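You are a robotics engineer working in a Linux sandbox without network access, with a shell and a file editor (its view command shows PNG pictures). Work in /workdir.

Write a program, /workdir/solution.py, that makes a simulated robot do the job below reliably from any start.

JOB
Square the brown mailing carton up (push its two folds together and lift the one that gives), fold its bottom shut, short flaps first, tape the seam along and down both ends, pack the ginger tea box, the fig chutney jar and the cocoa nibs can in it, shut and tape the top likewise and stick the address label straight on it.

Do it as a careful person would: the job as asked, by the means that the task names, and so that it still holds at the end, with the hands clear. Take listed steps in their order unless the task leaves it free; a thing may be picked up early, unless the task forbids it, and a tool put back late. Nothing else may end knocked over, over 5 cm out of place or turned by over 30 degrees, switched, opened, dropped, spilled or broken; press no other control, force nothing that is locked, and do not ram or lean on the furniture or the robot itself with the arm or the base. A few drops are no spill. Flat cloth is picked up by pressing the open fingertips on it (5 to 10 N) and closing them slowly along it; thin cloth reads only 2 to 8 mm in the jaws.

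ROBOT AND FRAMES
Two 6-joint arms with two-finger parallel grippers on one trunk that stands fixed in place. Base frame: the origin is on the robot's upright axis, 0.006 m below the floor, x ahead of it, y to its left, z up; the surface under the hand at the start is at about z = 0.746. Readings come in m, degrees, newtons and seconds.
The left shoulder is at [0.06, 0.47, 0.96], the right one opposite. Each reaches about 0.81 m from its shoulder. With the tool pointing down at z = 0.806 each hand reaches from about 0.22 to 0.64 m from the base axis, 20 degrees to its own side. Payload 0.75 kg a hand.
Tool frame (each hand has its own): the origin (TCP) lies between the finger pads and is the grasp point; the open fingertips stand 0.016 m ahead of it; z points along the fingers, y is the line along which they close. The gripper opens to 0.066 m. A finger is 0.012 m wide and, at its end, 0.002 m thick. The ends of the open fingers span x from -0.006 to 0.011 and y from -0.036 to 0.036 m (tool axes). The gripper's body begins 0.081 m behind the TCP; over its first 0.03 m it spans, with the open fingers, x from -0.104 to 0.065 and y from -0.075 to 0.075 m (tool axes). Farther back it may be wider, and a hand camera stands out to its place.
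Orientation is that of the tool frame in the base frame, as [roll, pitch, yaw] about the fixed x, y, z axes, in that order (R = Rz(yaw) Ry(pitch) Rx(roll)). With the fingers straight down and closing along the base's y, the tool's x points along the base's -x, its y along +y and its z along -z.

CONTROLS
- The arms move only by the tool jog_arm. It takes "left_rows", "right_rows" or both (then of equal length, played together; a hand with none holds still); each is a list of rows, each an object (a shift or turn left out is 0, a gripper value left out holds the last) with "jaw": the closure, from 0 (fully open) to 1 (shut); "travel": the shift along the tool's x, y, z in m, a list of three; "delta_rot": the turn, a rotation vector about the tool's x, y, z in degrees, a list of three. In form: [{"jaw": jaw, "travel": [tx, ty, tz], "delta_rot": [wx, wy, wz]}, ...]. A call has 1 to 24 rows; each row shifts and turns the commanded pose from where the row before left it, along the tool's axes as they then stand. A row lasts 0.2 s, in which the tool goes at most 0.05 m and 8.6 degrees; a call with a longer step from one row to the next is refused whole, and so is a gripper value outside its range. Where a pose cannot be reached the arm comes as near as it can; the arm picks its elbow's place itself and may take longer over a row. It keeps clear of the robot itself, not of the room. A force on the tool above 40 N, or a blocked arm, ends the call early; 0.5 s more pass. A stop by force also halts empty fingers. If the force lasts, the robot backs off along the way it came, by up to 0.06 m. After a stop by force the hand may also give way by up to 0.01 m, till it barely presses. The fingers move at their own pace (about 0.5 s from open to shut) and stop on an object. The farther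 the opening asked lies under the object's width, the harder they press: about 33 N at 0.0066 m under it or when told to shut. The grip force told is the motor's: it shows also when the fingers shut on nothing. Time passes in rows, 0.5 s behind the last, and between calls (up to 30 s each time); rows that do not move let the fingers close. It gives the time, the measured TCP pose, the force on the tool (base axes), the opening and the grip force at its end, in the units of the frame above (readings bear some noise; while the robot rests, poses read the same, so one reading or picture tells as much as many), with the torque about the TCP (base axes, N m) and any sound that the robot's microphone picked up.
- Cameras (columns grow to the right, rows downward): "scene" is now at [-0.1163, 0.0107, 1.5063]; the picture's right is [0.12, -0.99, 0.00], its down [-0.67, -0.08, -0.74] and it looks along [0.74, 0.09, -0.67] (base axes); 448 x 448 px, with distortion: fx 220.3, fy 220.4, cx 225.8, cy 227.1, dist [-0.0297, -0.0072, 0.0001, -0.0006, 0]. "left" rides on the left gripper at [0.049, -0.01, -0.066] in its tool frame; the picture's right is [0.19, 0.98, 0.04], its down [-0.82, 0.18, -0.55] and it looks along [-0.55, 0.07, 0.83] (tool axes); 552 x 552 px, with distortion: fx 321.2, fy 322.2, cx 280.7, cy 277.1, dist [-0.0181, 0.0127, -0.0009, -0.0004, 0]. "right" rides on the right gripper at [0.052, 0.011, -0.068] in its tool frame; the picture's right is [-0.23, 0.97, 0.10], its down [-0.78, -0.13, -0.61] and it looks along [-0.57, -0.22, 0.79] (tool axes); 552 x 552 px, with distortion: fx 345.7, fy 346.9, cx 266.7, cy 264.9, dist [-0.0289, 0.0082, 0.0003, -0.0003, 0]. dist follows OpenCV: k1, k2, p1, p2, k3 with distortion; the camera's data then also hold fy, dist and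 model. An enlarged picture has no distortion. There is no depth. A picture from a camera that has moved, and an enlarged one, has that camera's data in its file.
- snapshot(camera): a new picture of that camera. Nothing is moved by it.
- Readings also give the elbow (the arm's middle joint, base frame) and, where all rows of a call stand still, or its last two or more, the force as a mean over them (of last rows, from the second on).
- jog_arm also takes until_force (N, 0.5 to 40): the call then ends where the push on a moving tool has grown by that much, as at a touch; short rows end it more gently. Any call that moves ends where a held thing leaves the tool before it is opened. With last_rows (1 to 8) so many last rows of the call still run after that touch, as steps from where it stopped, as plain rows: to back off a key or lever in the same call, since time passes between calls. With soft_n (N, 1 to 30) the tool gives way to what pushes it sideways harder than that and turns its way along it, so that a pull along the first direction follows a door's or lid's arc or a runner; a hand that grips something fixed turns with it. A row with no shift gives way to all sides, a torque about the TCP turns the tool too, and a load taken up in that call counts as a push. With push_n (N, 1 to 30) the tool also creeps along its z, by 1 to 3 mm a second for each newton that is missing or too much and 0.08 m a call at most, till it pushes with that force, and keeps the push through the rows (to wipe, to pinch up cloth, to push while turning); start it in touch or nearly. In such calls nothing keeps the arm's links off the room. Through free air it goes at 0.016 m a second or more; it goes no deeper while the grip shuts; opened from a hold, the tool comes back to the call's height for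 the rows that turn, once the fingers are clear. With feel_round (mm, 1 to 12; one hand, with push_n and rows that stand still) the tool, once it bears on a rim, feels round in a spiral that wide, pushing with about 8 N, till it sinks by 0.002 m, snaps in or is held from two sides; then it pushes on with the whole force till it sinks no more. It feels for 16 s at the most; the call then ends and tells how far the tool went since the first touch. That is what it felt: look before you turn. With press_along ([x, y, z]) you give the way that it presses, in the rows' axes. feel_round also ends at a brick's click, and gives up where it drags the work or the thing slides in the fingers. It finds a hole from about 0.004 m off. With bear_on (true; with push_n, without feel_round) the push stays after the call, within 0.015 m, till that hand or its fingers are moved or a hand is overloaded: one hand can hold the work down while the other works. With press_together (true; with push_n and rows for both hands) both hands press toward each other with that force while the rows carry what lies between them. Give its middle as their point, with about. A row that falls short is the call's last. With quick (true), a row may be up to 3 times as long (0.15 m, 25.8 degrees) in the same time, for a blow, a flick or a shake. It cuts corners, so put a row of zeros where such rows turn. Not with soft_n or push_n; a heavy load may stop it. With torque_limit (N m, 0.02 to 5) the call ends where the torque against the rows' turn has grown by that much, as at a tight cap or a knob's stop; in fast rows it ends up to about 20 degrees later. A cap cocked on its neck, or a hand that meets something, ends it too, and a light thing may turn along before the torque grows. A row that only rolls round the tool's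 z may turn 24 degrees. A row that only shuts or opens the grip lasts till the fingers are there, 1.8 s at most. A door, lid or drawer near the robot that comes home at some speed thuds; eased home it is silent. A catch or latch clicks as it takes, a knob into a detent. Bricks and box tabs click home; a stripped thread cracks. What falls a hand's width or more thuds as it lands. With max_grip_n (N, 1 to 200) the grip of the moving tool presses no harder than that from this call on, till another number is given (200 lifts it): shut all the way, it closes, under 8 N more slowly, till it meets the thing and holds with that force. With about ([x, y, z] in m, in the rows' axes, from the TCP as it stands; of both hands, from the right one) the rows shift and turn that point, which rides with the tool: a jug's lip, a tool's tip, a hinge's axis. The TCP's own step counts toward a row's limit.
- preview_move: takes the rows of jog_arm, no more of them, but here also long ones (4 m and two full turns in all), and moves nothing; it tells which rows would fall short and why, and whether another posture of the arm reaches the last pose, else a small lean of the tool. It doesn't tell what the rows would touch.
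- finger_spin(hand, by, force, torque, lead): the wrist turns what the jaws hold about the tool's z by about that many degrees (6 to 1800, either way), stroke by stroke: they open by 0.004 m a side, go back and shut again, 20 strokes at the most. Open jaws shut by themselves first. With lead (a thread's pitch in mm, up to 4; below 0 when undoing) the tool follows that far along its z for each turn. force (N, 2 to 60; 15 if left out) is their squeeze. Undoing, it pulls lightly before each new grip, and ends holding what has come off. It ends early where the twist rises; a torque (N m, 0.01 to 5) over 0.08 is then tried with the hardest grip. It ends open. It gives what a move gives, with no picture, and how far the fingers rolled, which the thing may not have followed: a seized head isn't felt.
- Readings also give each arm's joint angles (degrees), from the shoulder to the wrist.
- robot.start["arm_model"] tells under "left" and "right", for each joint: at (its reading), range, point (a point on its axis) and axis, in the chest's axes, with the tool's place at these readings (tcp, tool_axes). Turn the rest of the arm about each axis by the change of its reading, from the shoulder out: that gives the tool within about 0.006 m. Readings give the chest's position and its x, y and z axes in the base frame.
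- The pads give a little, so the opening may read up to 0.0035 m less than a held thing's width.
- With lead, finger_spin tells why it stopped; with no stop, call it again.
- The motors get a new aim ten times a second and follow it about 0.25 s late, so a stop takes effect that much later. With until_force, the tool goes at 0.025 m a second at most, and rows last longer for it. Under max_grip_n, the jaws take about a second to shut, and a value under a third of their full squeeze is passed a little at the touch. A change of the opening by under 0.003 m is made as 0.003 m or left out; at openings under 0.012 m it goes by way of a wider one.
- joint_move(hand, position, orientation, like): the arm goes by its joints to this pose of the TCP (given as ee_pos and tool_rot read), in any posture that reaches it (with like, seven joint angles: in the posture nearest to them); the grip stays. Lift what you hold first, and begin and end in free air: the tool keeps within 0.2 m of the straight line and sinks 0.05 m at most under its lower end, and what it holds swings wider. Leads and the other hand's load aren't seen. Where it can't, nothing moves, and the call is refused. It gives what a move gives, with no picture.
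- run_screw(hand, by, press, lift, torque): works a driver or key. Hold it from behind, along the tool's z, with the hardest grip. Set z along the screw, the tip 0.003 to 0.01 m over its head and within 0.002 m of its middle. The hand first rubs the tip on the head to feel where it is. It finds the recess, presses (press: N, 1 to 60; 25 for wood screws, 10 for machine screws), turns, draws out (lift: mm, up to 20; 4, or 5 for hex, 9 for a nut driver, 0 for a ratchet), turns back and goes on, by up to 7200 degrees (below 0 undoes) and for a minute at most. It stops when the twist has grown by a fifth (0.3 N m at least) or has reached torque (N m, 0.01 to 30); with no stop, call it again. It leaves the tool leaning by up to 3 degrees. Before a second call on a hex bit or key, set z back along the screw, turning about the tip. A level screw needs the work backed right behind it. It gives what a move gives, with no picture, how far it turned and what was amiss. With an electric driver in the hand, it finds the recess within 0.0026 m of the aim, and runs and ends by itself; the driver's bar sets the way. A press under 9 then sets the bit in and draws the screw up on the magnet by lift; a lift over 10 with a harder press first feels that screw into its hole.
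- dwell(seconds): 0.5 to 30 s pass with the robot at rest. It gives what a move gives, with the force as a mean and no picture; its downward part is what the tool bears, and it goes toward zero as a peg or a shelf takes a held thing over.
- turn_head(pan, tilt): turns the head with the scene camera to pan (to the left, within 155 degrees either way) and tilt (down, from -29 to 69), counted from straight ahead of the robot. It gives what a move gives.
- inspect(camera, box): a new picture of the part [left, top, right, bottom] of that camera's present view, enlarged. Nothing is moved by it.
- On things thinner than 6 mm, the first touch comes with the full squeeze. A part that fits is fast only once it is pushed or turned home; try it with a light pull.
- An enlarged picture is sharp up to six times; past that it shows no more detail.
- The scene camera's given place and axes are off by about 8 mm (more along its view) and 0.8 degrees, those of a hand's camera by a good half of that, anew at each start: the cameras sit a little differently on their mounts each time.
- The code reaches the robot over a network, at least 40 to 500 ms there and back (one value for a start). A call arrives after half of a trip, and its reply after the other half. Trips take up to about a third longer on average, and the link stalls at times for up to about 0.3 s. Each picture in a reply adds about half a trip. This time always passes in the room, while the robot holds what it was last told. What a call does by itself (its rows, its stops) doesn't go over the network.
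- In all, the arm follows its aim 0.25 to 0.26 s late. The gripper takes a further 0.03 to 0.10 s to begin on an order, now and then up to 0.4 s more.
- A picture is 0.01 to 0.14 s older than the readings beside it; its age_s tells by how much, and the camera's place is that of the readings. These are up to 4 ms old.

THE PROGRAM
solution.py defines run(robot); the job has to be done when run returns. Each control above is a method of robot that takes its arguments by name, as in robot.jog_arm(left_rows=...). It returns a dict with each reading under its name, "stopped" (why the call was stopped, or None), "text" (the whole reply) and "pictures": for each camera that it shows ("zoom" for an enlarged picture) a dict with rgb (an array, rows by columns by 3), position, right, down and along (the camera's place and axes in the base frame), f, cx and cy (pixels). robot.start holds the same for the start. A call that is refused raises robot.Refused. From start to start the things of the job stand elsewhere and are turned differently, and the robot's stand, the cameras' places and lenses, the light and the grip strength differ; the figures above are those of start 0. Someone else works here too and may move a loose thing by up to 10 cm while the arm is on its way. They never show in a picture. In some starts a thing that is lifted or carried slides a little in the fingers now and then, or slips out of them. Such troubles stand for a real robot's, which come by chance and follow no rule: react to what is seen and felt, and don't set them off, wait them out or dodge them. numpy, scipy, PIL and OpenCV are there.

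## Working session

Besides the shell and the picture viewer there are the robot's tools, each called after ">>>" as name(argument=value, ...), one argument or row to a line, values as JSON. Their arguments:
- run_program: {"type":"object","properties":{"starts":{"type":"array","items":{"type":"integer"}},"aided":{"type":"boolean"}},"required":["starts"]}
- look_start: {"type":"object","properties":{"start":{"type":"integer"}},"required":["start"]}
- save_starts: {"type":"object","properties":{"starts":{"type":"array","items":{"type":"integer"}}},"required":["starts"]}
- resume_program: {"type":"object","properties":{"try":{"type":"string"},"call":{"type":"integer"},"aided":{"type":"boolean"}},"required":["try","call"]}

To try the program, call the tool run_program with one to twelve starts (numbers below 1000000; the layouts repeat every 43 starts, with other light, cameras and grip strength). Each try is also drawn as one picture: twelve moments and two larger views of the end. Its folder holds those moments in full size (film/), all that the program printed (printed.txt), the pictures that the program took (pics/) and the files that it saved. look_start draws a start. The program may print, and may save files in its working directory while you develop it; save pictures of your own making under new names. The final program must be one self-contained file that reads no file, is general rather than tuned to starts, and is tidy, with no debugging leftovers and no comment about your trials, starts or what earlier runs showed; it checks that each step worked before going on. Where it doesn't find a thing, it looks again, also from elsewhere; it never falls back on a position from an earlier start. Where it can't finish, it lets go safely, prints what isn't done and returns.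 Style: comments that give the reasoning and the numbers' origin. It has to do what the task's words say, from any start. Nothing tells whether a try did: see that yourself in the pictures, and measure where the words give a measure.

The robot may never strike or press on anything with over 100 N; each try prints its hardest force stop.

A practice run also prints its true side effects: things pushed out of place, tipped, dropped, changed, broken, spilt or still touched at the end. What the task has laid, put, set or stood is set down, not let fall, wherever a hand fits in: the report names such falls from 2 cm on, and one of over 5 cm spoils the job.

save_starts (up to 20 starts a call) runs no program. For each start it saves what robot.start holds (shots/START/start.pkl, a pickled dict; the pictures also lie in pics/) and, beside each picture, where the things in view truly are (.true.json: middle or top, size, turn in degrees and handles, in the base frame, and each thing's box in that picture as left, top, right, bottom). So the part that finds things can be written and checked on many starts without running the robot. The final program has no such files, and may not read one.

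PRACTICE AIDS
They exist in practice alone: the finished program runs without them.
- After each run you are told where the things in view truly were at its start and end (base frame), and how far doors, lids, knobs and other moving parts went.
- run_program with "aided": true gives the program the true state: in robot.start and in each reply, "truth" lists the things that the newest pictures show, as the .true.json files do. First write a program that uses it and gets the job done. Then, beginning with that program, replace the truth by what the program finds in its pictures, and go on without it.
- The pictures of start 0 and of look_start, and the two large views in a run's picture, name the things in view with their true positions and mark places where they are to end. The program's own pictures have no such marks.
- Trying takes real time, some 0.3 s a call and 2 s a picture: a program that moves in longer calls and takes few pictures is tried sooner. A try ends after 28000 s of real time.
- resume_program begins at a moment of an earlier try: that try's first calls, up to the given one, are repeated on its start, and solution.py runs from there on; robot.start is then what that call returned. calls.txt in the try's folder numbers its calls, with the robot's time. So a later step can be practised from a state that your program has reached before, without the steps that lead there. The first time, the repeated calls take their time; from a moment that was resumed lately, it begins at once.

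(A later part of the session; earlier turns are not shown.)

```bash
cd /workdir && ls && wc -l src/*.py && cat src/9_job.py
```

```text
__pycache__
dev
old
pics
runs
shots
solution.py
src
start0
study
tools
   144 src/1_geometry.py
   325 src/2_arms.py
   167 src/3_pictures.py
   194 src/4_things.py
   118 src/5_calibration.py
   177 src/6_scene.py
   264 src/7_ways.py
   164 src/8_plan.py
   446 src/9_job.py
  1999 total
# ----------------------------------------------------------------------------------- the job

class Job:
    """The steps. Each checks what it has done, and can be begun again after a Trouble."""

    def __init__(self, robot):
        self.rig = Rig(robot)
        self.scene = Scene(self.rig)
        self.left, self.right = self.rig.arms
        self.work = None        # the spot where the carton is to stand
        self.squeeze = 12       # the force on its folds
        self.gun_home = None    # where the tape gun belongs
        self.grasp = SAGGED     # the hand's pose in the gun's frame
        self.way_back = None    # down to where the thing in the hand came from

    def stages(self):
        return [('find the things', self.scene.survey),
                ('square the carton up', self.square_up), ('stand it up', self.stand_up),
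                ('fold the bottom shut', self.fold), ('tape the bottom', self.tape),
                ('lay the carton down', self.lay_down), ('set it upright', self.set_upright),
                *[(f'pack the {name}', self.pack) for name in PACKING],
                ('fold the top shut', self.fold), ('tape the top', self.tape), ('stick the label on', self.label)]

    def persist(self, step, tries=4):
        for _ in range(tries - 1):
            try:
                return step()
            except Trouble as trouble:
                print(f'Trying again, as {trouble}.')
                self.let_go()
        return step()

    def let_go(self):
        """Backs the hands off, puts what they hold back where it came from, and parks them."""
        for arm in self.rig.arms[::-1]:
            with contextlib.suppress(Trouble):
                self.rig.go(arm, arm.pose, above(arm.pose @ Pose(-.02 * Z), .04), step=.01)
                self.rig.anchor(arm)
                for _ in range(5):
                    if arm.clearance(arm.q, self.scene.blocks())[0] < .01:
                        self.rig.go(arm, above(arm.aim @ Pose(-.008 * Z), .02), step=.01)
        for arm in self.rig.arms:
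            with contextlib.suppress(Trouble):
                if len(arm.load) and arm.width > .003:
                    self.put_down(arm, *self.way_back)
                arm.hold()
                self.scene.park(arm)

    def enter(self, arm, ways, width=None, touched=(), enough=AMPLE):
        """Chooses one of the ways, which may touch the things `touched`, and goes to its start."""
        choice = arm.choose(ways, BODY + self.scene.blocks(*touched), enough=enough, width=width)
        if choice.margin < -.004:
            raise Trouble(f'the {arm.side} hand has no room or no reach for its way')
        self.scene.travel(arm, choice.path[0], width)
        return choice.way

    def enter_carton(self, arm, ways, width=None, enough=AMPLE):
        return self.enter(arm, self.scene.carton.pose @ ways, width, [self.scene.carton], enough)

    def hover(self, arm, thing, ways):
        """Goes to the start of one of the ways (in a thing's frame) and has another look, as someone
        may have moved the thing meanwhile. Gives the way that it has chosen."""
        for _ in range(4):
            planned = thing.pose
            way = self.enter(arm, planned @ ways, WIDE, [thing], .01)
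            self.scene.find(thing, arm)
            if apart(planned, thing.pose) < .015:
                return planned.inverse() @ way
        raise Trouble(f'the {thing.name} does not stay in one place')

    def pick(self, arm, good, grasps):
        way = self.hover(arm, good, descents(grasps))
        grasp, way, half = as_held(good, way[-1]), good.pose @ way, good.blocks()[0][1]
        self.rig.go(arm, *way[1:], step=.012)
        self.grip(arm, good, good.seen.width, 12)
        balls = np.array([(x, 0, z, half[1]) for x in (half[1] - half[0], half[0] - half[1]) for z in (.02, .04)])
        arm.hold(carried(balls, grasp), 1)
        self.way_back = good, [way]
        self.rig.go(arm, *way[1::-1], step=.015)
        return grasp

    def grip(self, arm, thing, width, force):
        self.rig.jaws(arm, 0, force)
        if not .7 * width < arm.width < 1.2 * width:
            self.rig.jaws(arm, WIDE)
            raise Trouble(f'the jaws did not close on the {thing.name}')

    def put_down(self, arm, thing, ways, gap=.03, into=None):
        """Sets what the hand holds down along one of the ways, with a light push so that it does
        not fall, opens by `gap` and comes back. Gives the hand's pose down there."""
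        way = self.enter(arm, ways, touched=[thing, into], enough=.008)
        self.rig.go(arm, *way[1:-1], way[-1].shifted(ZERO, -Z * (1 + arm.weight)), step=.009)
        if arm.width < .01:
            raise Trouble(f'the {thing.name} has slipped out of the hand')
        self.rig.jaws(arm, arm.width + gap)
        arm.hold()
        self.rig.go(arm, above(way[-1], .02), *[pose for pose in way[::-1] if pose.p[2] > way[-1].p[2] + .05], step=.015)
        return way[-1]

    def bring(self, good, keep_clear=NOTHING):
        """Takes an article to a free place outside the balls `keep_clear`."""
        def ways(grasp):
            return [place @ descents([grasp])[0] for place in places]

        # The jaws span the box one way only, so whatever stands at its sides has to go first.
        sides = np.array([(*good.pose @ vec(0, y, .05), .016) for y in (-.036, .036)])
        for other in self.scene.goods:
            if good.turned and other is not good and in_way(other, sides):
                self.bring(other, np.vstack([keep_clear, sides]))
        places = places_for(self.scene, good, keep_clear, self.work.pose)
        blocks, plans = BODY + self.scene.blocks(good), []
        for arm, tilt in itertools.product(self.rig.arms, (0, 18, 32)):
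            grasps = goods_grasps(good, tilt)
            pick = arm.choose(good.pose @ descents(grasps), blocks, width=WIDE, enough=.01)
            if pick.margin > 0:
                options = ways(as_held(good, good.pose.inverse() @ pick.way[-1]))
                put = arm.choose(options, blocks, enough=.008, width=WIDE)
                plans.append((min(pick.margin, put.margin, .008) - 1e-5 * options.index(put.way), arm, grasps))
        if not plans:
            raise Trouble(f'no hand can take the {good.name}')
        _, arm, grasps = max(plans, key=lambda plan: plan[0])
        self.scene.park(self.rig.other(arm))
        grasp = self.pick(arm, good, grasps)
        good.seen.pose = self.put_down(arm, good, ways(grasp)) @ grasp.inverse()
        self.scene.find(good, arm)

    def clear(self, balls):
        """Moves the loose things that are among the balls."""
        scene = self.scene
        if in_way(scene.gun, balls):
            place = place_for_gun(scene, balls)
            self.take_gun()
            self.lay_gun(place)
        for good in sorted(scene.goods, key=lambda good: -good.pose.p[1]):
            if in_way(good, balls):
                self.bring(good, balls)

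    def drag(self, goal, force):
        """Slides the flat carton, with a hand near each fold. If the left one does not reach it
        yet, the right one moves it by its middle."""
        scene, here = self.scene, self.scene.carton.pose
        ways = {self.left: dragging(.03 - END, ((0, 20), (20, 35))), self.right: dragging(.17)}
        if self.left.choose(here @ ways[self.left], BODY + scene.blocks(scene.carton), width=0).margin < 0:
            ways = {self.right: dragging(SIDE)}
        width = WIDE * (len(ways) == 1)
        hands = {arm: here.inverse() @ self.enter_carton(arm, options, width)[1] for arm, options in ways.items()}
        if self.unmoved():
            self.rig.trace({arm: [here @ above(pose, .015), here @ pose] for arm, pose in hands.items()}, .012)
            pull = 3 * unit(goal.p - here.p) - force * Z
            self.rig.trace({arm: [(spot @ pose).shifted(ZERO, pull) for spot in here.toward(goal, (.1, .4, .7, 1))]
                            + [goal @ pose, goal @ above(pose, .09)] for arm, pose in hands.items()}, .012)
            scene.carton.seen.pose = goal
            scene.find(scene.carton)

    def unmoved(self):
        """Another look at the carton when the hands have come: someone may have moved it meanwhile."""
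        before = self.scene.carton.seen
        if self.scene.spot(self.scene.carton) and apart(before.pose, self.scene.carton.pose) > .012:
            return False
        self.scene.carton.seen = before     # that view was the freer one
        return True

    def make_room(self):
        """Clears the way and slides the flat carton till it can be opened. Ends with the hands
        over its folds, and gives their ways."""
        scene = self.scene
        self.work = self.work or working_spot(scene)
        for force in (7, 8, 10, 12, 14, 14):
            spot = opening_spot(scene)
            self.clear(np.vstack([spot.balls, self.work.balls]))
            if spot.pose is not scene.carton.pose:
                self.drag(spot.pose, force)
                continue
            ways = [self.enter_carton(arm, [way], WIDE) for arm, way in zip(self.rig.arms, opening())]
            if self.unmoved():
                return ways
        raise Trouble('the carton does not come to where it can be opened')

    def expect(self, state):
        """Checks that the carton has come into a new state."""
        scene = self.scene
        if not scene.spot(state):
            if scene.spot(scene.carton, least=FAINT):
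                raise Trouble('the carton has stayed as it was')
            scene.carton = state
            scene.find(state)
        scene.carton = state

    def lying(self, pose, near):
        return Thing('carton', lying_carton, lying_room, pose, 20, skew=(70, 105), near=(near, near))

    def standing(self, pose, rim, **folds):
        folds = folds or dict.fromkeys(('left', 'right', 'near', 'far'), (-15, 15))
        return Thing('carton', standing_carton, standing_room, pose, 20, rim=(rim, rim), skew=(72, 102), **folds)

    def square_up(self):
        rig, scene = self.rig, self.scene
        ways, force = self.make_room(), self.squeeze
        self.squeeze += 4
        frame = scene.carton.pose
        rig.both(frame @ [raising(FLAT, gap=.008)], step=.01)
        frame = frame @ Pose(X * .004)
        rig.both(frame @ [raising(FLAT, 3), raising(FLAT, force)], step=.003)
        rig.both(frame @ [raising(angle, force) for angle in (3, 4, 5, 6, 8, 10)]
                 + frame @ [raising(angle, 12) for angle in np.linspace(12.5, 102.5, 37)])
        rig.go(self.left, *ways[0][-2:])
        rig.go(self.right, *[frame @ raising(angle, 12)[1] for angle in np.linspace(105, 134, 12)])
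        rig.call('dwell', seconds=4)
        back = [frame @ raising(angle)[1].shifted(X * WIDTH * (cos(125) - cos(134))) for angle in range(125, 80, -5)]
        rig.go(self.right, *back, back[-1].shifted(frame.R @ (.05, 0, .06)))
        scene.carton.sizes['skew'] = FLAT, 50     # if it has slipped, it stays partly raised
        self.expect(self.lying(frame @ Pose(X * .015), -TUBE))

    def roll(self, roll, result):
        """Takes the carton between the hands, rolls it over and sets it down as the Thing `result`."""
        rig, scene = self.rig, self.scene
        before, after, angle = roll
        seen = scene.carton.seen
        lean = X * cos(seen.skew) * (before.p[2] if scene.carton.model is lying_carton else before.p[1])
        ways = rolling(seen.pose @ before.shifted(lean), result.pose @ after, angle)
        pairs = [*zip(*[self.enter(*choice, [scene.carton]) for choice in zip(rig.arms, ways, (WIDE, 0))])]
        rig.both(pairs[1:2])
        rig.both(pairs[2:3], step=.005)
        rig.both(pairs[3:-3], step=.015)
        rig.both(pairs[-3:-1], step=.007)
        rig.both(pairs[-1:])
        self.expect(result)

    def stand_up(self):
        self.roll(STAND_UP, self.standing(self.work.pose, BOTTOM_UP))

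    def lay_down(self):
        self.roll(LAY_DOWN, self.lying(self.work.pose @ ON_ITS_SIDE, -WALL / 2))

    def set_upright(self):
        self.roll(SET_UPRIGHT, self.standing(self.work.pose, UPRIGHT))

    def settle(self, slack=.03):
        """Slides the standing carton back to its spot if it has strayed, which also squares it."""
        seen = self.scene.carton.seen
        if apart(seen.pose, self.work.pose) > slack or abs(seen.skew - 90) > 6:
            result, axis = copy.deepcopy(self.scene.carton), Pose(Z * (seen.rim - .028))
            result.seen.pose = self.work.pose
            self.roll((axis, axis, 0), result)

    def see_flaps(self):
        scene = self.scene
        scene.carton = self.standing(scene.carton.pose, scene.carton.seen.rim, near=(-15, 90), far=(-15, 90))
        scene.find(scene.carton)
        return scene.carton.seen

    def fold_three(self, frame, rim):
        """Both short flaps at once, so that their pushes cancel. The right hand then wedges them
        down while the left one folds the near flap, which locks them."""
        rig, left, right = self.rig, self.left, self.right
        folder, _ = (frame.R.T @ self.enter_carton(arm, ways, WIDE, .01)[0].R for arm, ways in zip(rig.arms, folding(rim)))
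        rig.both(zip(*frame @ [sweeping(short_flap, rim, -1, folder), sweeping(short_flap, rim, 1, WEDGE)]))
        rig.go(right, *frame @ [wedging(rim, -.001, (-2, 0, -1.5)), wedging(rim, .016, -2.5 * Z)], step=.004)
        off = short_flap(rim, -1, folder, 60, .02)
        rig.go(left, *frame @ [short_flap(rim, -1, folder, 80), off], step=.01)
        rig.go(left, *frame @ [off.shifted((-.04, 0, .06)), *sweeping(long_flap, rim, -1, folder)], width=0)
        rig.jaws(right, .04)
        rig.go(right, *frame @ [wedging(rim, -.095), wedging(rim, -.11).shifted(.06 * X)])
        rig.go(left, *frame @ closing(long_flap, rim, -1, folder)[::-1])

    def fold_far_flap(self, frame, rim):
        """It takes some 5 N, more than friction holds the carton with, so the right hand backs it."""
        rig, left, right = self.rig, self.left, self.right
        far, near = (self.enter_carton(*choice, .01) for choice in zip(rig.arms, folding(rim)[2:], (0, WIDE)))
        flap = long_flap, rim, 1, frame.R.T @ far[0].R
        rig.go(right, *near[1:])
        rig.jaws(right, BACKING_JAWS, 12)
        rig.go(left, *frame @ (sweeping(*flap) + closing(*flap)[::-1]))
        rig.go(left, left.aim.shifted(frame.R @ (-.08, 0, .02)))
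        rig.jaws(right, WIDE)
        rig.go(right, *near[::-1], near[0].shifted(frame.R @ (.13, .04, .06)))

    def fold(self):
        self.see_flaps()
        self.settle()
        before = self.scene.carton.seen
        if before.near < 30:
            self.fold_three(before.pose, before.rim)
        self.fold_far_flap(before.pose, before.rim)
        # The far flap is seen edge on; it is folded if the carton has not given way instead.
        after = self.see_flaps()
        if after.near < 30 or apart(before.pose, after.pose) > .025:
            raise Trouble('the carton has slid away from under the fingers')

    def take_gun(self):
        gun, right = self.scene.gun, self.right
        way = self.hover(right, gun, gun_ways())
        way, self.gun_home = gun.pose @ way, self.gun_home or gun.pose
        self.rig.go(right, above(way[-1], .04), way[-1], step=.012)
        # Under the full grip it would stop somewhere short of sagging all the way.
        self.grip(right, gun, .022, 16)
        self.hold_gun(SAGGED)
        self.rig.go(right, *way[-2::-1], step=.012)
        self.rig.jaws(right, 0)

    def lay_gun(self, place):
        self.gauge_gun()
        self.put_down(self.right, self.scene.gun, place @ gun_ways(self.grasp), WIDE)
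        self.scene.gun.seen.pose = place
        self.scene.find(self.scene.gun, self.right)

    def hold_gun(self, grasp):
        self.grasp, self.way_back = grasp, (self.scene.gun, self.scene.gun.pose @ gun_ways(grasp))
        self.right.hold(carried(GUN_BALLS, grasp), 3.4, grasp.inverse() @ ROLL, grasp.inverse() @ ROLLER, .23)

    def gauge_gun(self):
        """Measures how the gun sits in the jaws, holding it so that the camera looks across them."""
        scene, right = self.scene, self.right
        self.enter(right, [[standing((x, y, scene.table + z), yaw) @ Pose(R=turn('y', slope) @ turn('x', 90)) @ self.grasp]
                           for slope, yaw, z, y, x in lattice((112, 100), (-70, -85), (.3, .42), (-.5, -.42), (.4, .45))],
                   touched=[scene.gun])
        outline = Outline(held_gun, right.pose @ self.grasp.inverse() @ IN_JAWS, x=.03, y=.035, yaw=20, flex=6)
        seen = outline.fit([scene.zoom(outline.extent)])
        if seen.quality > .4:
            self.hold_gun(IN_JAWS @ seen.pose.inverse() @ right.pose)

    def roll_tape(self, run, inward, harder=0, sound='rip', anew=False):
        """Takes the gun through a run, pressing `inward` by some notches `harder` than planned. Tape
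        sticks only where the roller bears on it, and is heard every 20 mm or so. If it is not, adds
        a notch: at the run's end, which lays the slack tape too, or all `anew`. Gives the notches."""
        for harder in range(harder, harder + 5):
            since = len(self.rig.sounds)
            way = [pose.shifted(.0012 * harder * inward, pose.push + .4 * harder * inward) for pose in run]
            self.rig.go(self.right, *self.scene.carton.pose @ way, step=.005)
            if any(word in self.rig.sounds[since:] for word in (sound, 'snap')):
                return harder
            run = run if anew else run[-1:]
        raise Trouble('the tape does not stick')

    def lay_strip(self):
        """Tells whether the strip has run in one piece from the right wall to down the left one."""
        rig, scene, left, right = self.rig, self.scene, self.left, self.right
        frame, rim = scene.carton.pose, scene.carton.seen.rim
        rig.go(left, *self.enter_carton(left, straddling(rim), WIDE)[1:], step=.008)
        options = [taping(rim, self.grasp, flattest) for flattest in (42, 45, 48)]
        ways = [frame @ sum(runs.values(), []) for runs in options]
        runs = options[ways.index(self.enter(right, ways, touched=[scene.carton, scene.gun], enough=.001))]
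        rig.go(right, frame @ runs['near'][1], step=.012)
        harder = self.roll_tape(runs['right end'], -X, anew=True)
        harder = self.roll_tape(runs['right edge'], -X, harder)
        rig.sounds = ''
        harder = self.roll_tape(runs['right seam'], -Z, harder)
        # The tape holds the flaps by now, so the left hand can get out of its path.
        rig.go(left, above(left.aim, .04).shifted(frame.R @ (-.04, 0, 0)))
        rig.go(left, *self.enter_carton(left, cornering(rim), 0, .006)[1:], step=.008)
        for pose in runs['left seam']:
            harder = self.roll_tape([pose], -Z, harder)
        rig.go(right, *frame @ runs['left edge'], step=.005)
        harder = self.roll_tape(runs['left wall'], X)
        whole = 'snap' not in rig.sounds
        harder = self.roll_tape(runs['left end'], X, harder)
        jammed = (right.pose @ right.point - right.aim @ right.point)[2] > .02
        if not rig.sounds.endswith('snap'):
            self.roll_tape(runs['cut'], X, harder, 'snap')
        rig.go(right, *frame @ runs['away'], step=.012)
        rig.go(left, above(left.aim, .05))
        return whole and not jammed

    def tape(self):
        scene = self.scene
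        rim = self.see_flaps().rim
        way = scene.carton.pose @ sum(taping(rim, SAGGED, 45).values(), [])
        self.settle(.03 if self.right.choose([way], BODY).margin > 0 else .008)
        self.take_gun()
        self.gauge_gun()
        if self.grasp.p[2] > SAGGED.p[2] + .012:
            raise Trouble('the gun has slid out to the fingertips')
        whole = self.lay_strip()
        scene.carton = Thing('carton', taped_carton, taped_room, scene.carton.pose, 20, rim=(rim, rim), skew=(82, 98))
        self.lay_gun(scene.gun.pose if scene.goods else self.gun_home)
        scene.find(scene.carton)
        if not whole:
            raise Trouble('the tape has not run in one piece')

    def pack(self):
        scene, right = self.scene, self.right
        good = scene.goods[0]
        grasps = packing_grasps(good)
        if right.choose(good.pose @ descents(grasps), BODY + scene.blocks(good), width=WIDE).margin < .002:
            self.bring(good)
        scene.park(self.left)
        grasp = self.pick(right, good, grasps)
        self.put_down(right, good, [scene.carton.pose @ packing(good.name, grasp)], .008, scene.carton)
        scene.goods.remove(good)
        scene.find(scene.carton)

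    def take_label(self):
        """Peels the label off and brings it over the carton. Gives the way to lay it."""
        rig, scene, left = self.rig, self.scene, self.left

        def margin(pinch):
            return min(.008, *(left.choose(thing.pose @ ways, BODY + scene.blocks(thing), width=0).margin
                               for thing, ways in ((scene.feeder, peeling(pinch)), (scene.carton, [labelling(pinch)]))))

        scene.park(left)
        scene.find(scene.feeder)
        pinch = max(PINCHES, key=margin)
        way = self.enter(left, scene.feeder.pose @ peeling(pinch), LABEL_JAWS, [scene.feeder], .004)
        rig.go(left, *way[1:3], step=.006)
        rig.jaws(left, 0)
        rig.go(left, *way[3:], step=.005)
        left.hold(LABEL_BALLS)
        way = self.enter_carton(left, [labelling(pinch)])
        if self.label_at(scene.feeder.pose @ standing((0, LABEL_EDGE + LABEL_LENGTH / 2, FEEDER_TOP), 90)).quality > SURE:
            raise Trouble('the label has stayed on the feeder')
        return way

    def label_at(self, frame):
        return self.scene.look(Thing('label', label, None, frame, 20), frame, .03, 20)

    def label(self):
        rig, scene, left, right = self.rig, self.scene, self.left, self.right
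        way, frame = self.take_label(), scene.carton.pose
        self.enter_carton(right, [[dabbing(.11, .09), dabbing(-.05)]], .045)
        rig.go(left, *way[1:4], step=.004)
        rig.go(right, *frame @ [dabbing(.01, .03), dabbing(.01, .01), dabbing(.01)], step=.008)
        rig.go(left, above(way[3], .005), width=.014)
        left.hold()
        rig.go(left, *way[4:], step=.006)
        # Stroking would take the light carton along, so the label is dabbed down.
        rig.go(right, *frame @ [dabbing(x, height) for x in (.01, .03, .048, -.01, -.03, -.048) for height in (.01, 0, .01)],
               step=.008)
        for arm in (right, left):
            scene.park(arm)
        scene.find(scene.carton)
        seen = self.label_at(scene.carton.pose @ LABEL_PLACE)
        if seen.quality < SURE or abs(seen.pose.yaw - scene.carton.pose.yaw) > 6:
            raise Trouble('the label is not to be seen straight on the carton')


def run(robot):
    job = Job(robot)
    stages = job.stages()
    try:
        while stages:
            job.persist(stages[0][1])
            del stages[0]
        print('The carton is packed, taped and labelled.')
    except Trouble as trouble:
        job.let_go()
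        print(f'Stopped, as {trouble}. Not done: {", ".join(name for name, _ in stages)}.')
```

```bash
cd /workdir && cat src/7_ways.py
```

```text
# ------------------------------------------------------------ the hands' poses for each step
# In the carton's frame unless said otherwise. A pair of poses or ways is [left, right].

OUTSIDE = END + CARD


def touching(point, R, part=TIP, push=ZERO):
    """The hand's pose with `part` of it at `point`."""
    return Pose(point - R @ part, R, np.asarray(push, float))


def above(pose, height):
    return pose.shifted(Z * height)


def raising(angle, force=0, gap=0):
    """Both hands at the carton's two folds, with its short walls raised to `angle`.

    The left fold has the long wall under it: there steep fingers are a stop, borne down on the
    table so that they cannot ride over it, and later lean back from the wall that comes up. The
    right fold, with the short wall under it, is the one that gives; it is pushed along that wall.
    """
    along, force = vec(cos(angle), 0, sin(angle)), force * ramp(angle, (20, 40, 65, 102, 120), (1, .75, .4, .35, 0))
    tilt = ramp(angle, (45, 85), (25, 53))
    # Past 125 degrees the right hand only sinks, and the carton slides under it.
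    fold = vec(END + WIDTH * max(0, cos(125) - cos(angle)), 0, CARD) + (WIDTH + gap) * along
    return [touching((-END - gap, 0, .012 * sin(tilt)), tool(0, tilt), TOE, force * max(.3, cos(angle)) * (X - Z) - 2 * Z),
            touching(fold, tool(180, ramp(angle, (15, 50, 70), (46, 30, 20))), TOE,
                     -force * along - Z * (2 + force / 3) * (angle <= FLAT))]


def opening():
    """The main poses of each hand in squaring up; the left one's last two take it away."""
    left, right = zip(raising(FLAT, gap=.01), *map(raising, (10, 45, 70, 102.5)))
    return [[above(left[0], .08), *left, left[-1].shifted((-.03, 0, .02)), left[-1].shifted((-.06, 0, .12))],
            [above(right[0], .08), *right, raising(134)[1]]]


def rolling(start, end, angle):
    """Each hand's ways to carry the carton between them, as in a lathe, and roll it by `angle`
    about the x axis of the frames `start` and `end`. The shut right fingertips are only a pivot;
    the open left ones turn it. Fingertips slide on the walls when over 15 degrees off square."""
    def way(side, R, turning):
        def hand(axis, share, gap=0, load=0):
            return axis @ touching(side * (OUTSIDE + gap) * X, turn('x', turning * (share - .5)) @ R, TOE,
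                                   (0 if gap else -side * CLASP, 0, load))

        return [hand(above(start, .09), 0, .03), hand(start, 0, .02), hand(start, 0),
                *[hand(axis, share, load=weight) for axis, share in zip(high[0].toward(high[1], shares), shares)],
                hand(end, 1), hand(end, 1, .02), hand(above(end, .09), 1, .03)]

    # The flaps' corners swing 0.147 m out from the carton's middle. Unless it is rolled, it slides.
    lift, weight = (.055, 1.5) if angle else (0, 0)
    high = [Pose((*axis.p[:2], max(start.p[2], end.p[2]) + lift), axis.R) for axis in (start, end)]
    shares = np.linspace(0, 1, 7)
    # Till it is taped, the left fingertips keep it square; for that they must not lie along its creases.
    middles = (0, 25, 45, -10) if angle < 0 else (0, -25, 25, -45, 45)
    return [[way(-1, turn('x', middle) @ tool(0, 80), angle) for middle in middles],
            [way(1, turn('x', middle) @ tool(180, 78), 0) for middle in (0, -30, 30)]]


# The push between the hands, and where the axis of each roll passes through the carton before and
# after it: from lying onto its top flaps, from there onto its side again, and on onto its bottom.
CLASP = 8
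HIGH_AXIS, FAR_AXIS = Pose((0, 0, SIDE + .028)), Pose((0, .026, TUBE))
STAND_UP, LAY_DOWN = (HIGH_AXIS, FAR_AXIS, -90), (FAR_AXIS, HIGH_AXIS, 90)
SET_UPRIGHT = Pose((0, .018, SIDE + .002)), Pose((0, 0, WALL / 2 + .021)), 90
ON_ITS_SIDE = Pose((0, -.025, 0))

# While folding, the left hand leans in from the left with its jaws one above the other, and the
# right one comes from above with its jaws along x; the bulky sides point away from the robot.
FOLDERS = [tool(yaw, tilt, -90) for yaw, tilt in ((0, 48), (0, 57), (-15, 55), (0, 40))]
WEDGE, BACKING_JAWS = tool(90, 0), .048


def on_flap(crease, inward, angle, radii, off):
    """A point `off` outside a flap that is folded by `angle`, and the flap's outward normal."""
    normal = Z * sin(angle) - inward * cos(angle)
    return crease + (Z * cos(angle) + inward * sin(angle)) * ramp(angle, (0, 45, 90), radii) + normal * off, normal


def short_flap(rim, side, R, angle, gap=0):
    """One fingertip of the open left (-1) or right (1) hand on the short flap of its side."""
    y, radii = (.02, (.05, .046, .04)) if side < 0 else (.038, (.06, .062, .066))
    point, normal = on_flap((side * END, y, rim), -side * X, angle, radii, CARD + gap)
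    return touching(point, R, TIP - Y * WIDE / 2, -normal * (0 if gap else 1.8))


def wedging(rim, depth, push=ZERO):
    """The open right hand with one fingertip at the edge of each folded short flap."""
    return touching((0, .038, rim - depth), WEDGE, push=push)


def long_flap(rim, side, R, angle, gap=0):
    """The shut left fingertips on the near (-1) or the far (1) long flap."""
    point, normal = on_flap((-.055, side * SIDE, rim + CARD), -side * Y, angle,
                            (.057, .055, .05), CARD + gap + ramp(angle, (0, 25), (.006, 0)))
    corner = min(normal @ R @ vec(x, y, 0) for x in (-.006, .006) for y in (-.002, .002))
    return touching(point - normal * corner, R, push=-normal * (0 if gap else 4))


def backing(rim, angle, gap=0):
    """One right fingertip on the near flap. The other ends up 0.02 m lower, before the near wall,
    and backs that wall once the jaws have closed to BACKING_JAWS."""
    point, normal = on_flap((-.025, -SIDE, rim + CARD), Y, angle, [.052] * 3, CARD + .002 + gap)
    return touching(point, turn('x', 20) @ tool(0, -12), TOE + Y * WIDE / 2, -normal * (0 if gap else 4))


def sweeping(flap, *which, start=-3, count=19):
    """From above, down behind a flap that stands at the angle `start`, and over with it."""
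    behind = flap(*which, start, .014)
    return [above(behind, .04), behind, *[flap(*which, angle) for angle in np.linspace(start, 90, count)]]


def closing(flap, *which):
    """The same for a long flap that has been folded, and has sprung back by about half."""
    return sweeping(flap, *which, start=35, count=7)


def folding(rim):
    """In their main poses, the ways of the left hand and of the right one for the short flaps and
    the near one, and then of each for the far flap."""
    sweep = functools.partial(sweeping, count=3)
    return [[sweep(short_flap, rim, -1, R) + sweep(long_flap, rim, -1, R) for R in FOLDERS],
            [sweep(short_flap, rim, 1, WEDGE)],
            [sweep(long_flap, rim, 1, R) for R in FOLDERS], [closing(backing, rim)]]


def holding(point, R, part, start, force):
    """The way for a part of the left hand to come down on a point of the carton's top."""
    return [touching(point + off, R, part, -Z * push) for off, push in ((start, 0), (.012 * Z, 0), (ZERO, force))]


def straddling(rim):
    """An open fingertip on each long flap, leaning away from the tape gun."""
    return [holding(vec(-.06, 0, rim + 2 * CARD), tool(*hand), HEEL, Z * .09, 12)
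            for hand in ((0, 60), (-15, 60), (0, 48), (-25, 55), (15, 60))]


def cornering(rim):
    """On the far edge, beside the tape gun's path, and with a finger's back, as its tip would pierce
    the card. The nearer it is to the middle, the less the carton swivels about it."""
    return [holding(vec(x, SIDE, rim + 2 * CARD), tool(-26, tilt, -70), KNUCKLE, (-.015, 0, .04), 15)
            for tilt in (76, 72) for x in (-.055, -.065, -.075, -.085)]


def gun_grasp(lean):
    """The hand on the gun's handle, in the gun's frame, leaning back from the roll of tape."""
    return Pose(HANDLE, tool(0, lean))


# The hand leans back as far as the robot's body lets it. When lifted, the gun sags in the fingers
# till its handle meets the hand, at a lean of 36 degrees.
LEANS = 30, 15, 0, -10, -20
SAG = 36
SAGGED = gun_grasp(SAG).shifted((-.006, 0, -.004))
GUN_BALLS = np.array([(x, HANDLE[1], -.004, .022) for x in (-.14, -.11, -.08)] + [
    (*ROLL + .025 * heading(angle), .034) for angle in range(0, 360, 60)] + [(.11, -.03, 0, .03), (*ROLLER, .028)])


def gun_ways(grasp=SAGGED):
    """In its frame, ways down to where the gun lies. It turns about its nose there, by as much as it sags."""
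    def hand(lean, share):
        lifted = max(lean, 0)
        gun = nose @ Pose(R=turn('y', share * (SAG - lifted))) @ nose.inverse()
        return Pose(gun @ HANDLE, gun_grasp(lean + share * (lifted - lean)).R) @ SAGGED.inverse() @ grasp

    nose = Pose((ROLLER[0], 0, -GUN_HALF))
    return [[above(hand(lean, 1), .06), *[hand(lean, share) for share in np.linspace(1, 0, 4)]] for lean in LEANS]


def carried(balls, grasp):
    return np.column_stack([grasp.inverse() @ balls[:, :3], balls[:, 3]])


def taping(rim, grasp, flattest=42):
    """The gun's runs, by name. Each entry gives the roller's x and height over the top, the
    handle's slope (90 is upright, less leans ahead and stretches the arm) and the push along x and z."""
    wall, top = OUTSIDE + ROLLER_RADIUS - .001, ROLLER_RADIUS - .003
    seam = [(x, top, ramp(x, (-.1, .03, .1), (58, 76, 80)), -1.8, -3.5) for x in np.linspace(.072, -.108, 6)]
    # The roller may trail by 20 mm, as arm and fingers give. So it goes well past each edge before
    # it turns, or it would be jammed against the face that it is leaving.
    runs = {'near': [(wall + .04, .03, 74, 0, 0), (wall + .025, -.058, 82, 0, 0)],
            # At a slope under 78 the gun's frame would bear on the top edge instead.
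            'right end': [(wall, -.058, 82, -2.6, 0), (wall, -.034, 82, -2.6, 0)],
            'right edge': [(wall, -.002, 82, -2.6, 2), (wall, top + .009, 80, -1.8, 1.5),
                           (END - .005, top, 80, -1.8, -2), seam[0]],
            'right seam': seam[1:2], 'left seam': seam[2:],
            'left edge': [(-OUTSIDE, top, 56, -1, -3), (-wall - .02, top + .003, 53, 0, 0), (-wall - .02, -.016, 47, 0, 0)],
            'left wall': [(-wall, -.019, 44, 3, 0), (-wall, -.03, 43, 3, 0)],
            'left end': [(-wall, -.05, 42, 3, 0)],
            # The blade meets the card at a slope of about 60.
            'cut': [(-wall, -.052, 64, 3, 0)],
            'away': [(-wall - .04, -.052, 60, 0, 0), (-wall - .04, .05, 70, 0, 0), (.1, .05, 76, 0, 0)]}
    # The push along the seam also takes the roller off it, by 3.5 mm for each N.
    return {name: [touching((x, .0035 * along, rim + 2 * CARD + z), turn('y', max(slope, flattest)) @ turn('x', 90) @ grasp.R,
                            grasp.inverse() @ ROLLER, (along, 0, up)) for x, z, slope, along, up in run]
            for name, run in runs.items()}


# How far the fingertips reach over the label's edge, and how wide they open for that.
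LABEL_GRIP, LABEL_JAWS = .014, .03
LABEL_BALLS = np.array([(0, 0, .055, .04), (0, 0, .09, .04)])
# As on the leaflet: lengthwise on the top, towards one long side.
LABEL_PLACE = Pose((0, -.02, UPRIGHT + 2 * CARD))
# How the hand may hold it: the jaws one above the other, and the fingers along it or at an angle.
PINCHES = [turn('x', angle) @ turn('z', spin) for angle in (0, 15, -15, 30, 40) for spin in (-90, 90)]


def peeling(pinch):
    """In the feeder's frame: ways to the label's free edge, and away with it."""
    return [[touching((0, LABEL_EDGE + y, FEEDER_TOP + z), tool(90, tilt) @ pinch) for y, z in (
        (-.025, .05), (-.012, .004), (LABEL_GRIP, 0), (-.01, .015), (-.03, .04), (-.04, .1))] for tilt in (70, 60)]


def labelling(pinch):
    """The label droops so that its free end hangs 0.055 m under the fingertips and 0.083 m ahead.
    That end is put down first; then the hand sinks in an arc about it."""
    return LABEL_PLACE @ [touching((LABEL_LENGTH / 2 - back, 0, z), tool(0, tilt) @ pinch) for back, z, tilt in (
        (.083, .11, 70), (.083, .055, 70), (.094, .03, 67), (.099, .007, 64), (.135, .025, 64), (.17, .08, 64))]


def dabbing(x, height=0):
    """Both right fingertips on the label, side by side across it."""
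    return LABEL_PLACE @ touching((x, 0, height), tool(180, 15), TOE, ZERO if height else -6 * Z)


# Where each article stands in the carton, the hand's tilt, and how far off the middle and how deep
# under the top it grips. The hand is as wide as the carton, so it enters slantwise; this keeps it
# 5 mm or more from the flaps and the goods. The lowest article is where the right flap dips in.
# The jar is held by its lid, as fingertips slip off its sloping shoulder.
PACKING = {'ginger tea box': SimpleNamespace(x=.031, y=.021, yaw=77, tilt=26, along=.012, depth=.012),
           'cocoa nibs can': SimpleNamespace(x=-.044, y=.023, yaw=127, tilt=19, along=0, depth=.012),
           'fig chutney jar': SimpleNamespace(x=-.029, y=-.041, yaw=-102, tilt=22, along=0, depth=.002)}


def goods_grasps(thing, tilt, along=0):
    """In the article's frame: the jaws across its width. Close by the robot's plate the hand may
    also have to lean sideways; the jaws then tip the box into line."""
    grasps = [Pose(Z * (thing.seen.height - PACKING[thing.name].depth) + heading(yaw) * along, tool(yaw, tilt))
              for yaw in range(0, 360, 180 if thing.turned else 30)]
    return grasps + [Pose(grasp.p, turn('x', lean) @ grasp.R) for lean in (10, -10, 20, -20) for grasp in grasps if thing.turned]


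def as_held(thing, grasp):
    """The grasp once the article is lifted, with its frame turned so that the hand points along x."""
    if thing.turned:
        grasp = Pose(grasp.p, turn('x', -atan2(grasp.R[1, 2], -grasp.R[2, 2])) @ grasp.R)
    return Pose(R=turn('z', atan2(grasp.R[0, 1], grasp.R[1, 1]))) @ grasp


def packing_grasps(thing):
    return goods_grasps(thing, PACKING[thing.name].tilt, PACKING[thing.name].along)


def descents(grasps):
    return [[above(grasp @ Pose(-.05 * Z), .06), above(grasp, .06), grasp] for grasp in grasps]


def packing(name, grasp):
    """Past the flaps' edges in the middle of the opening, and then aside and down to its place."""
    place = PACKING[name]
    return [standing((place.x * share, place.y * share, z), place.yaw) @ grasp
            for share, z in ((.3, .205), (.3, .16), (1, .115), (1, 2 * CARD))]
```

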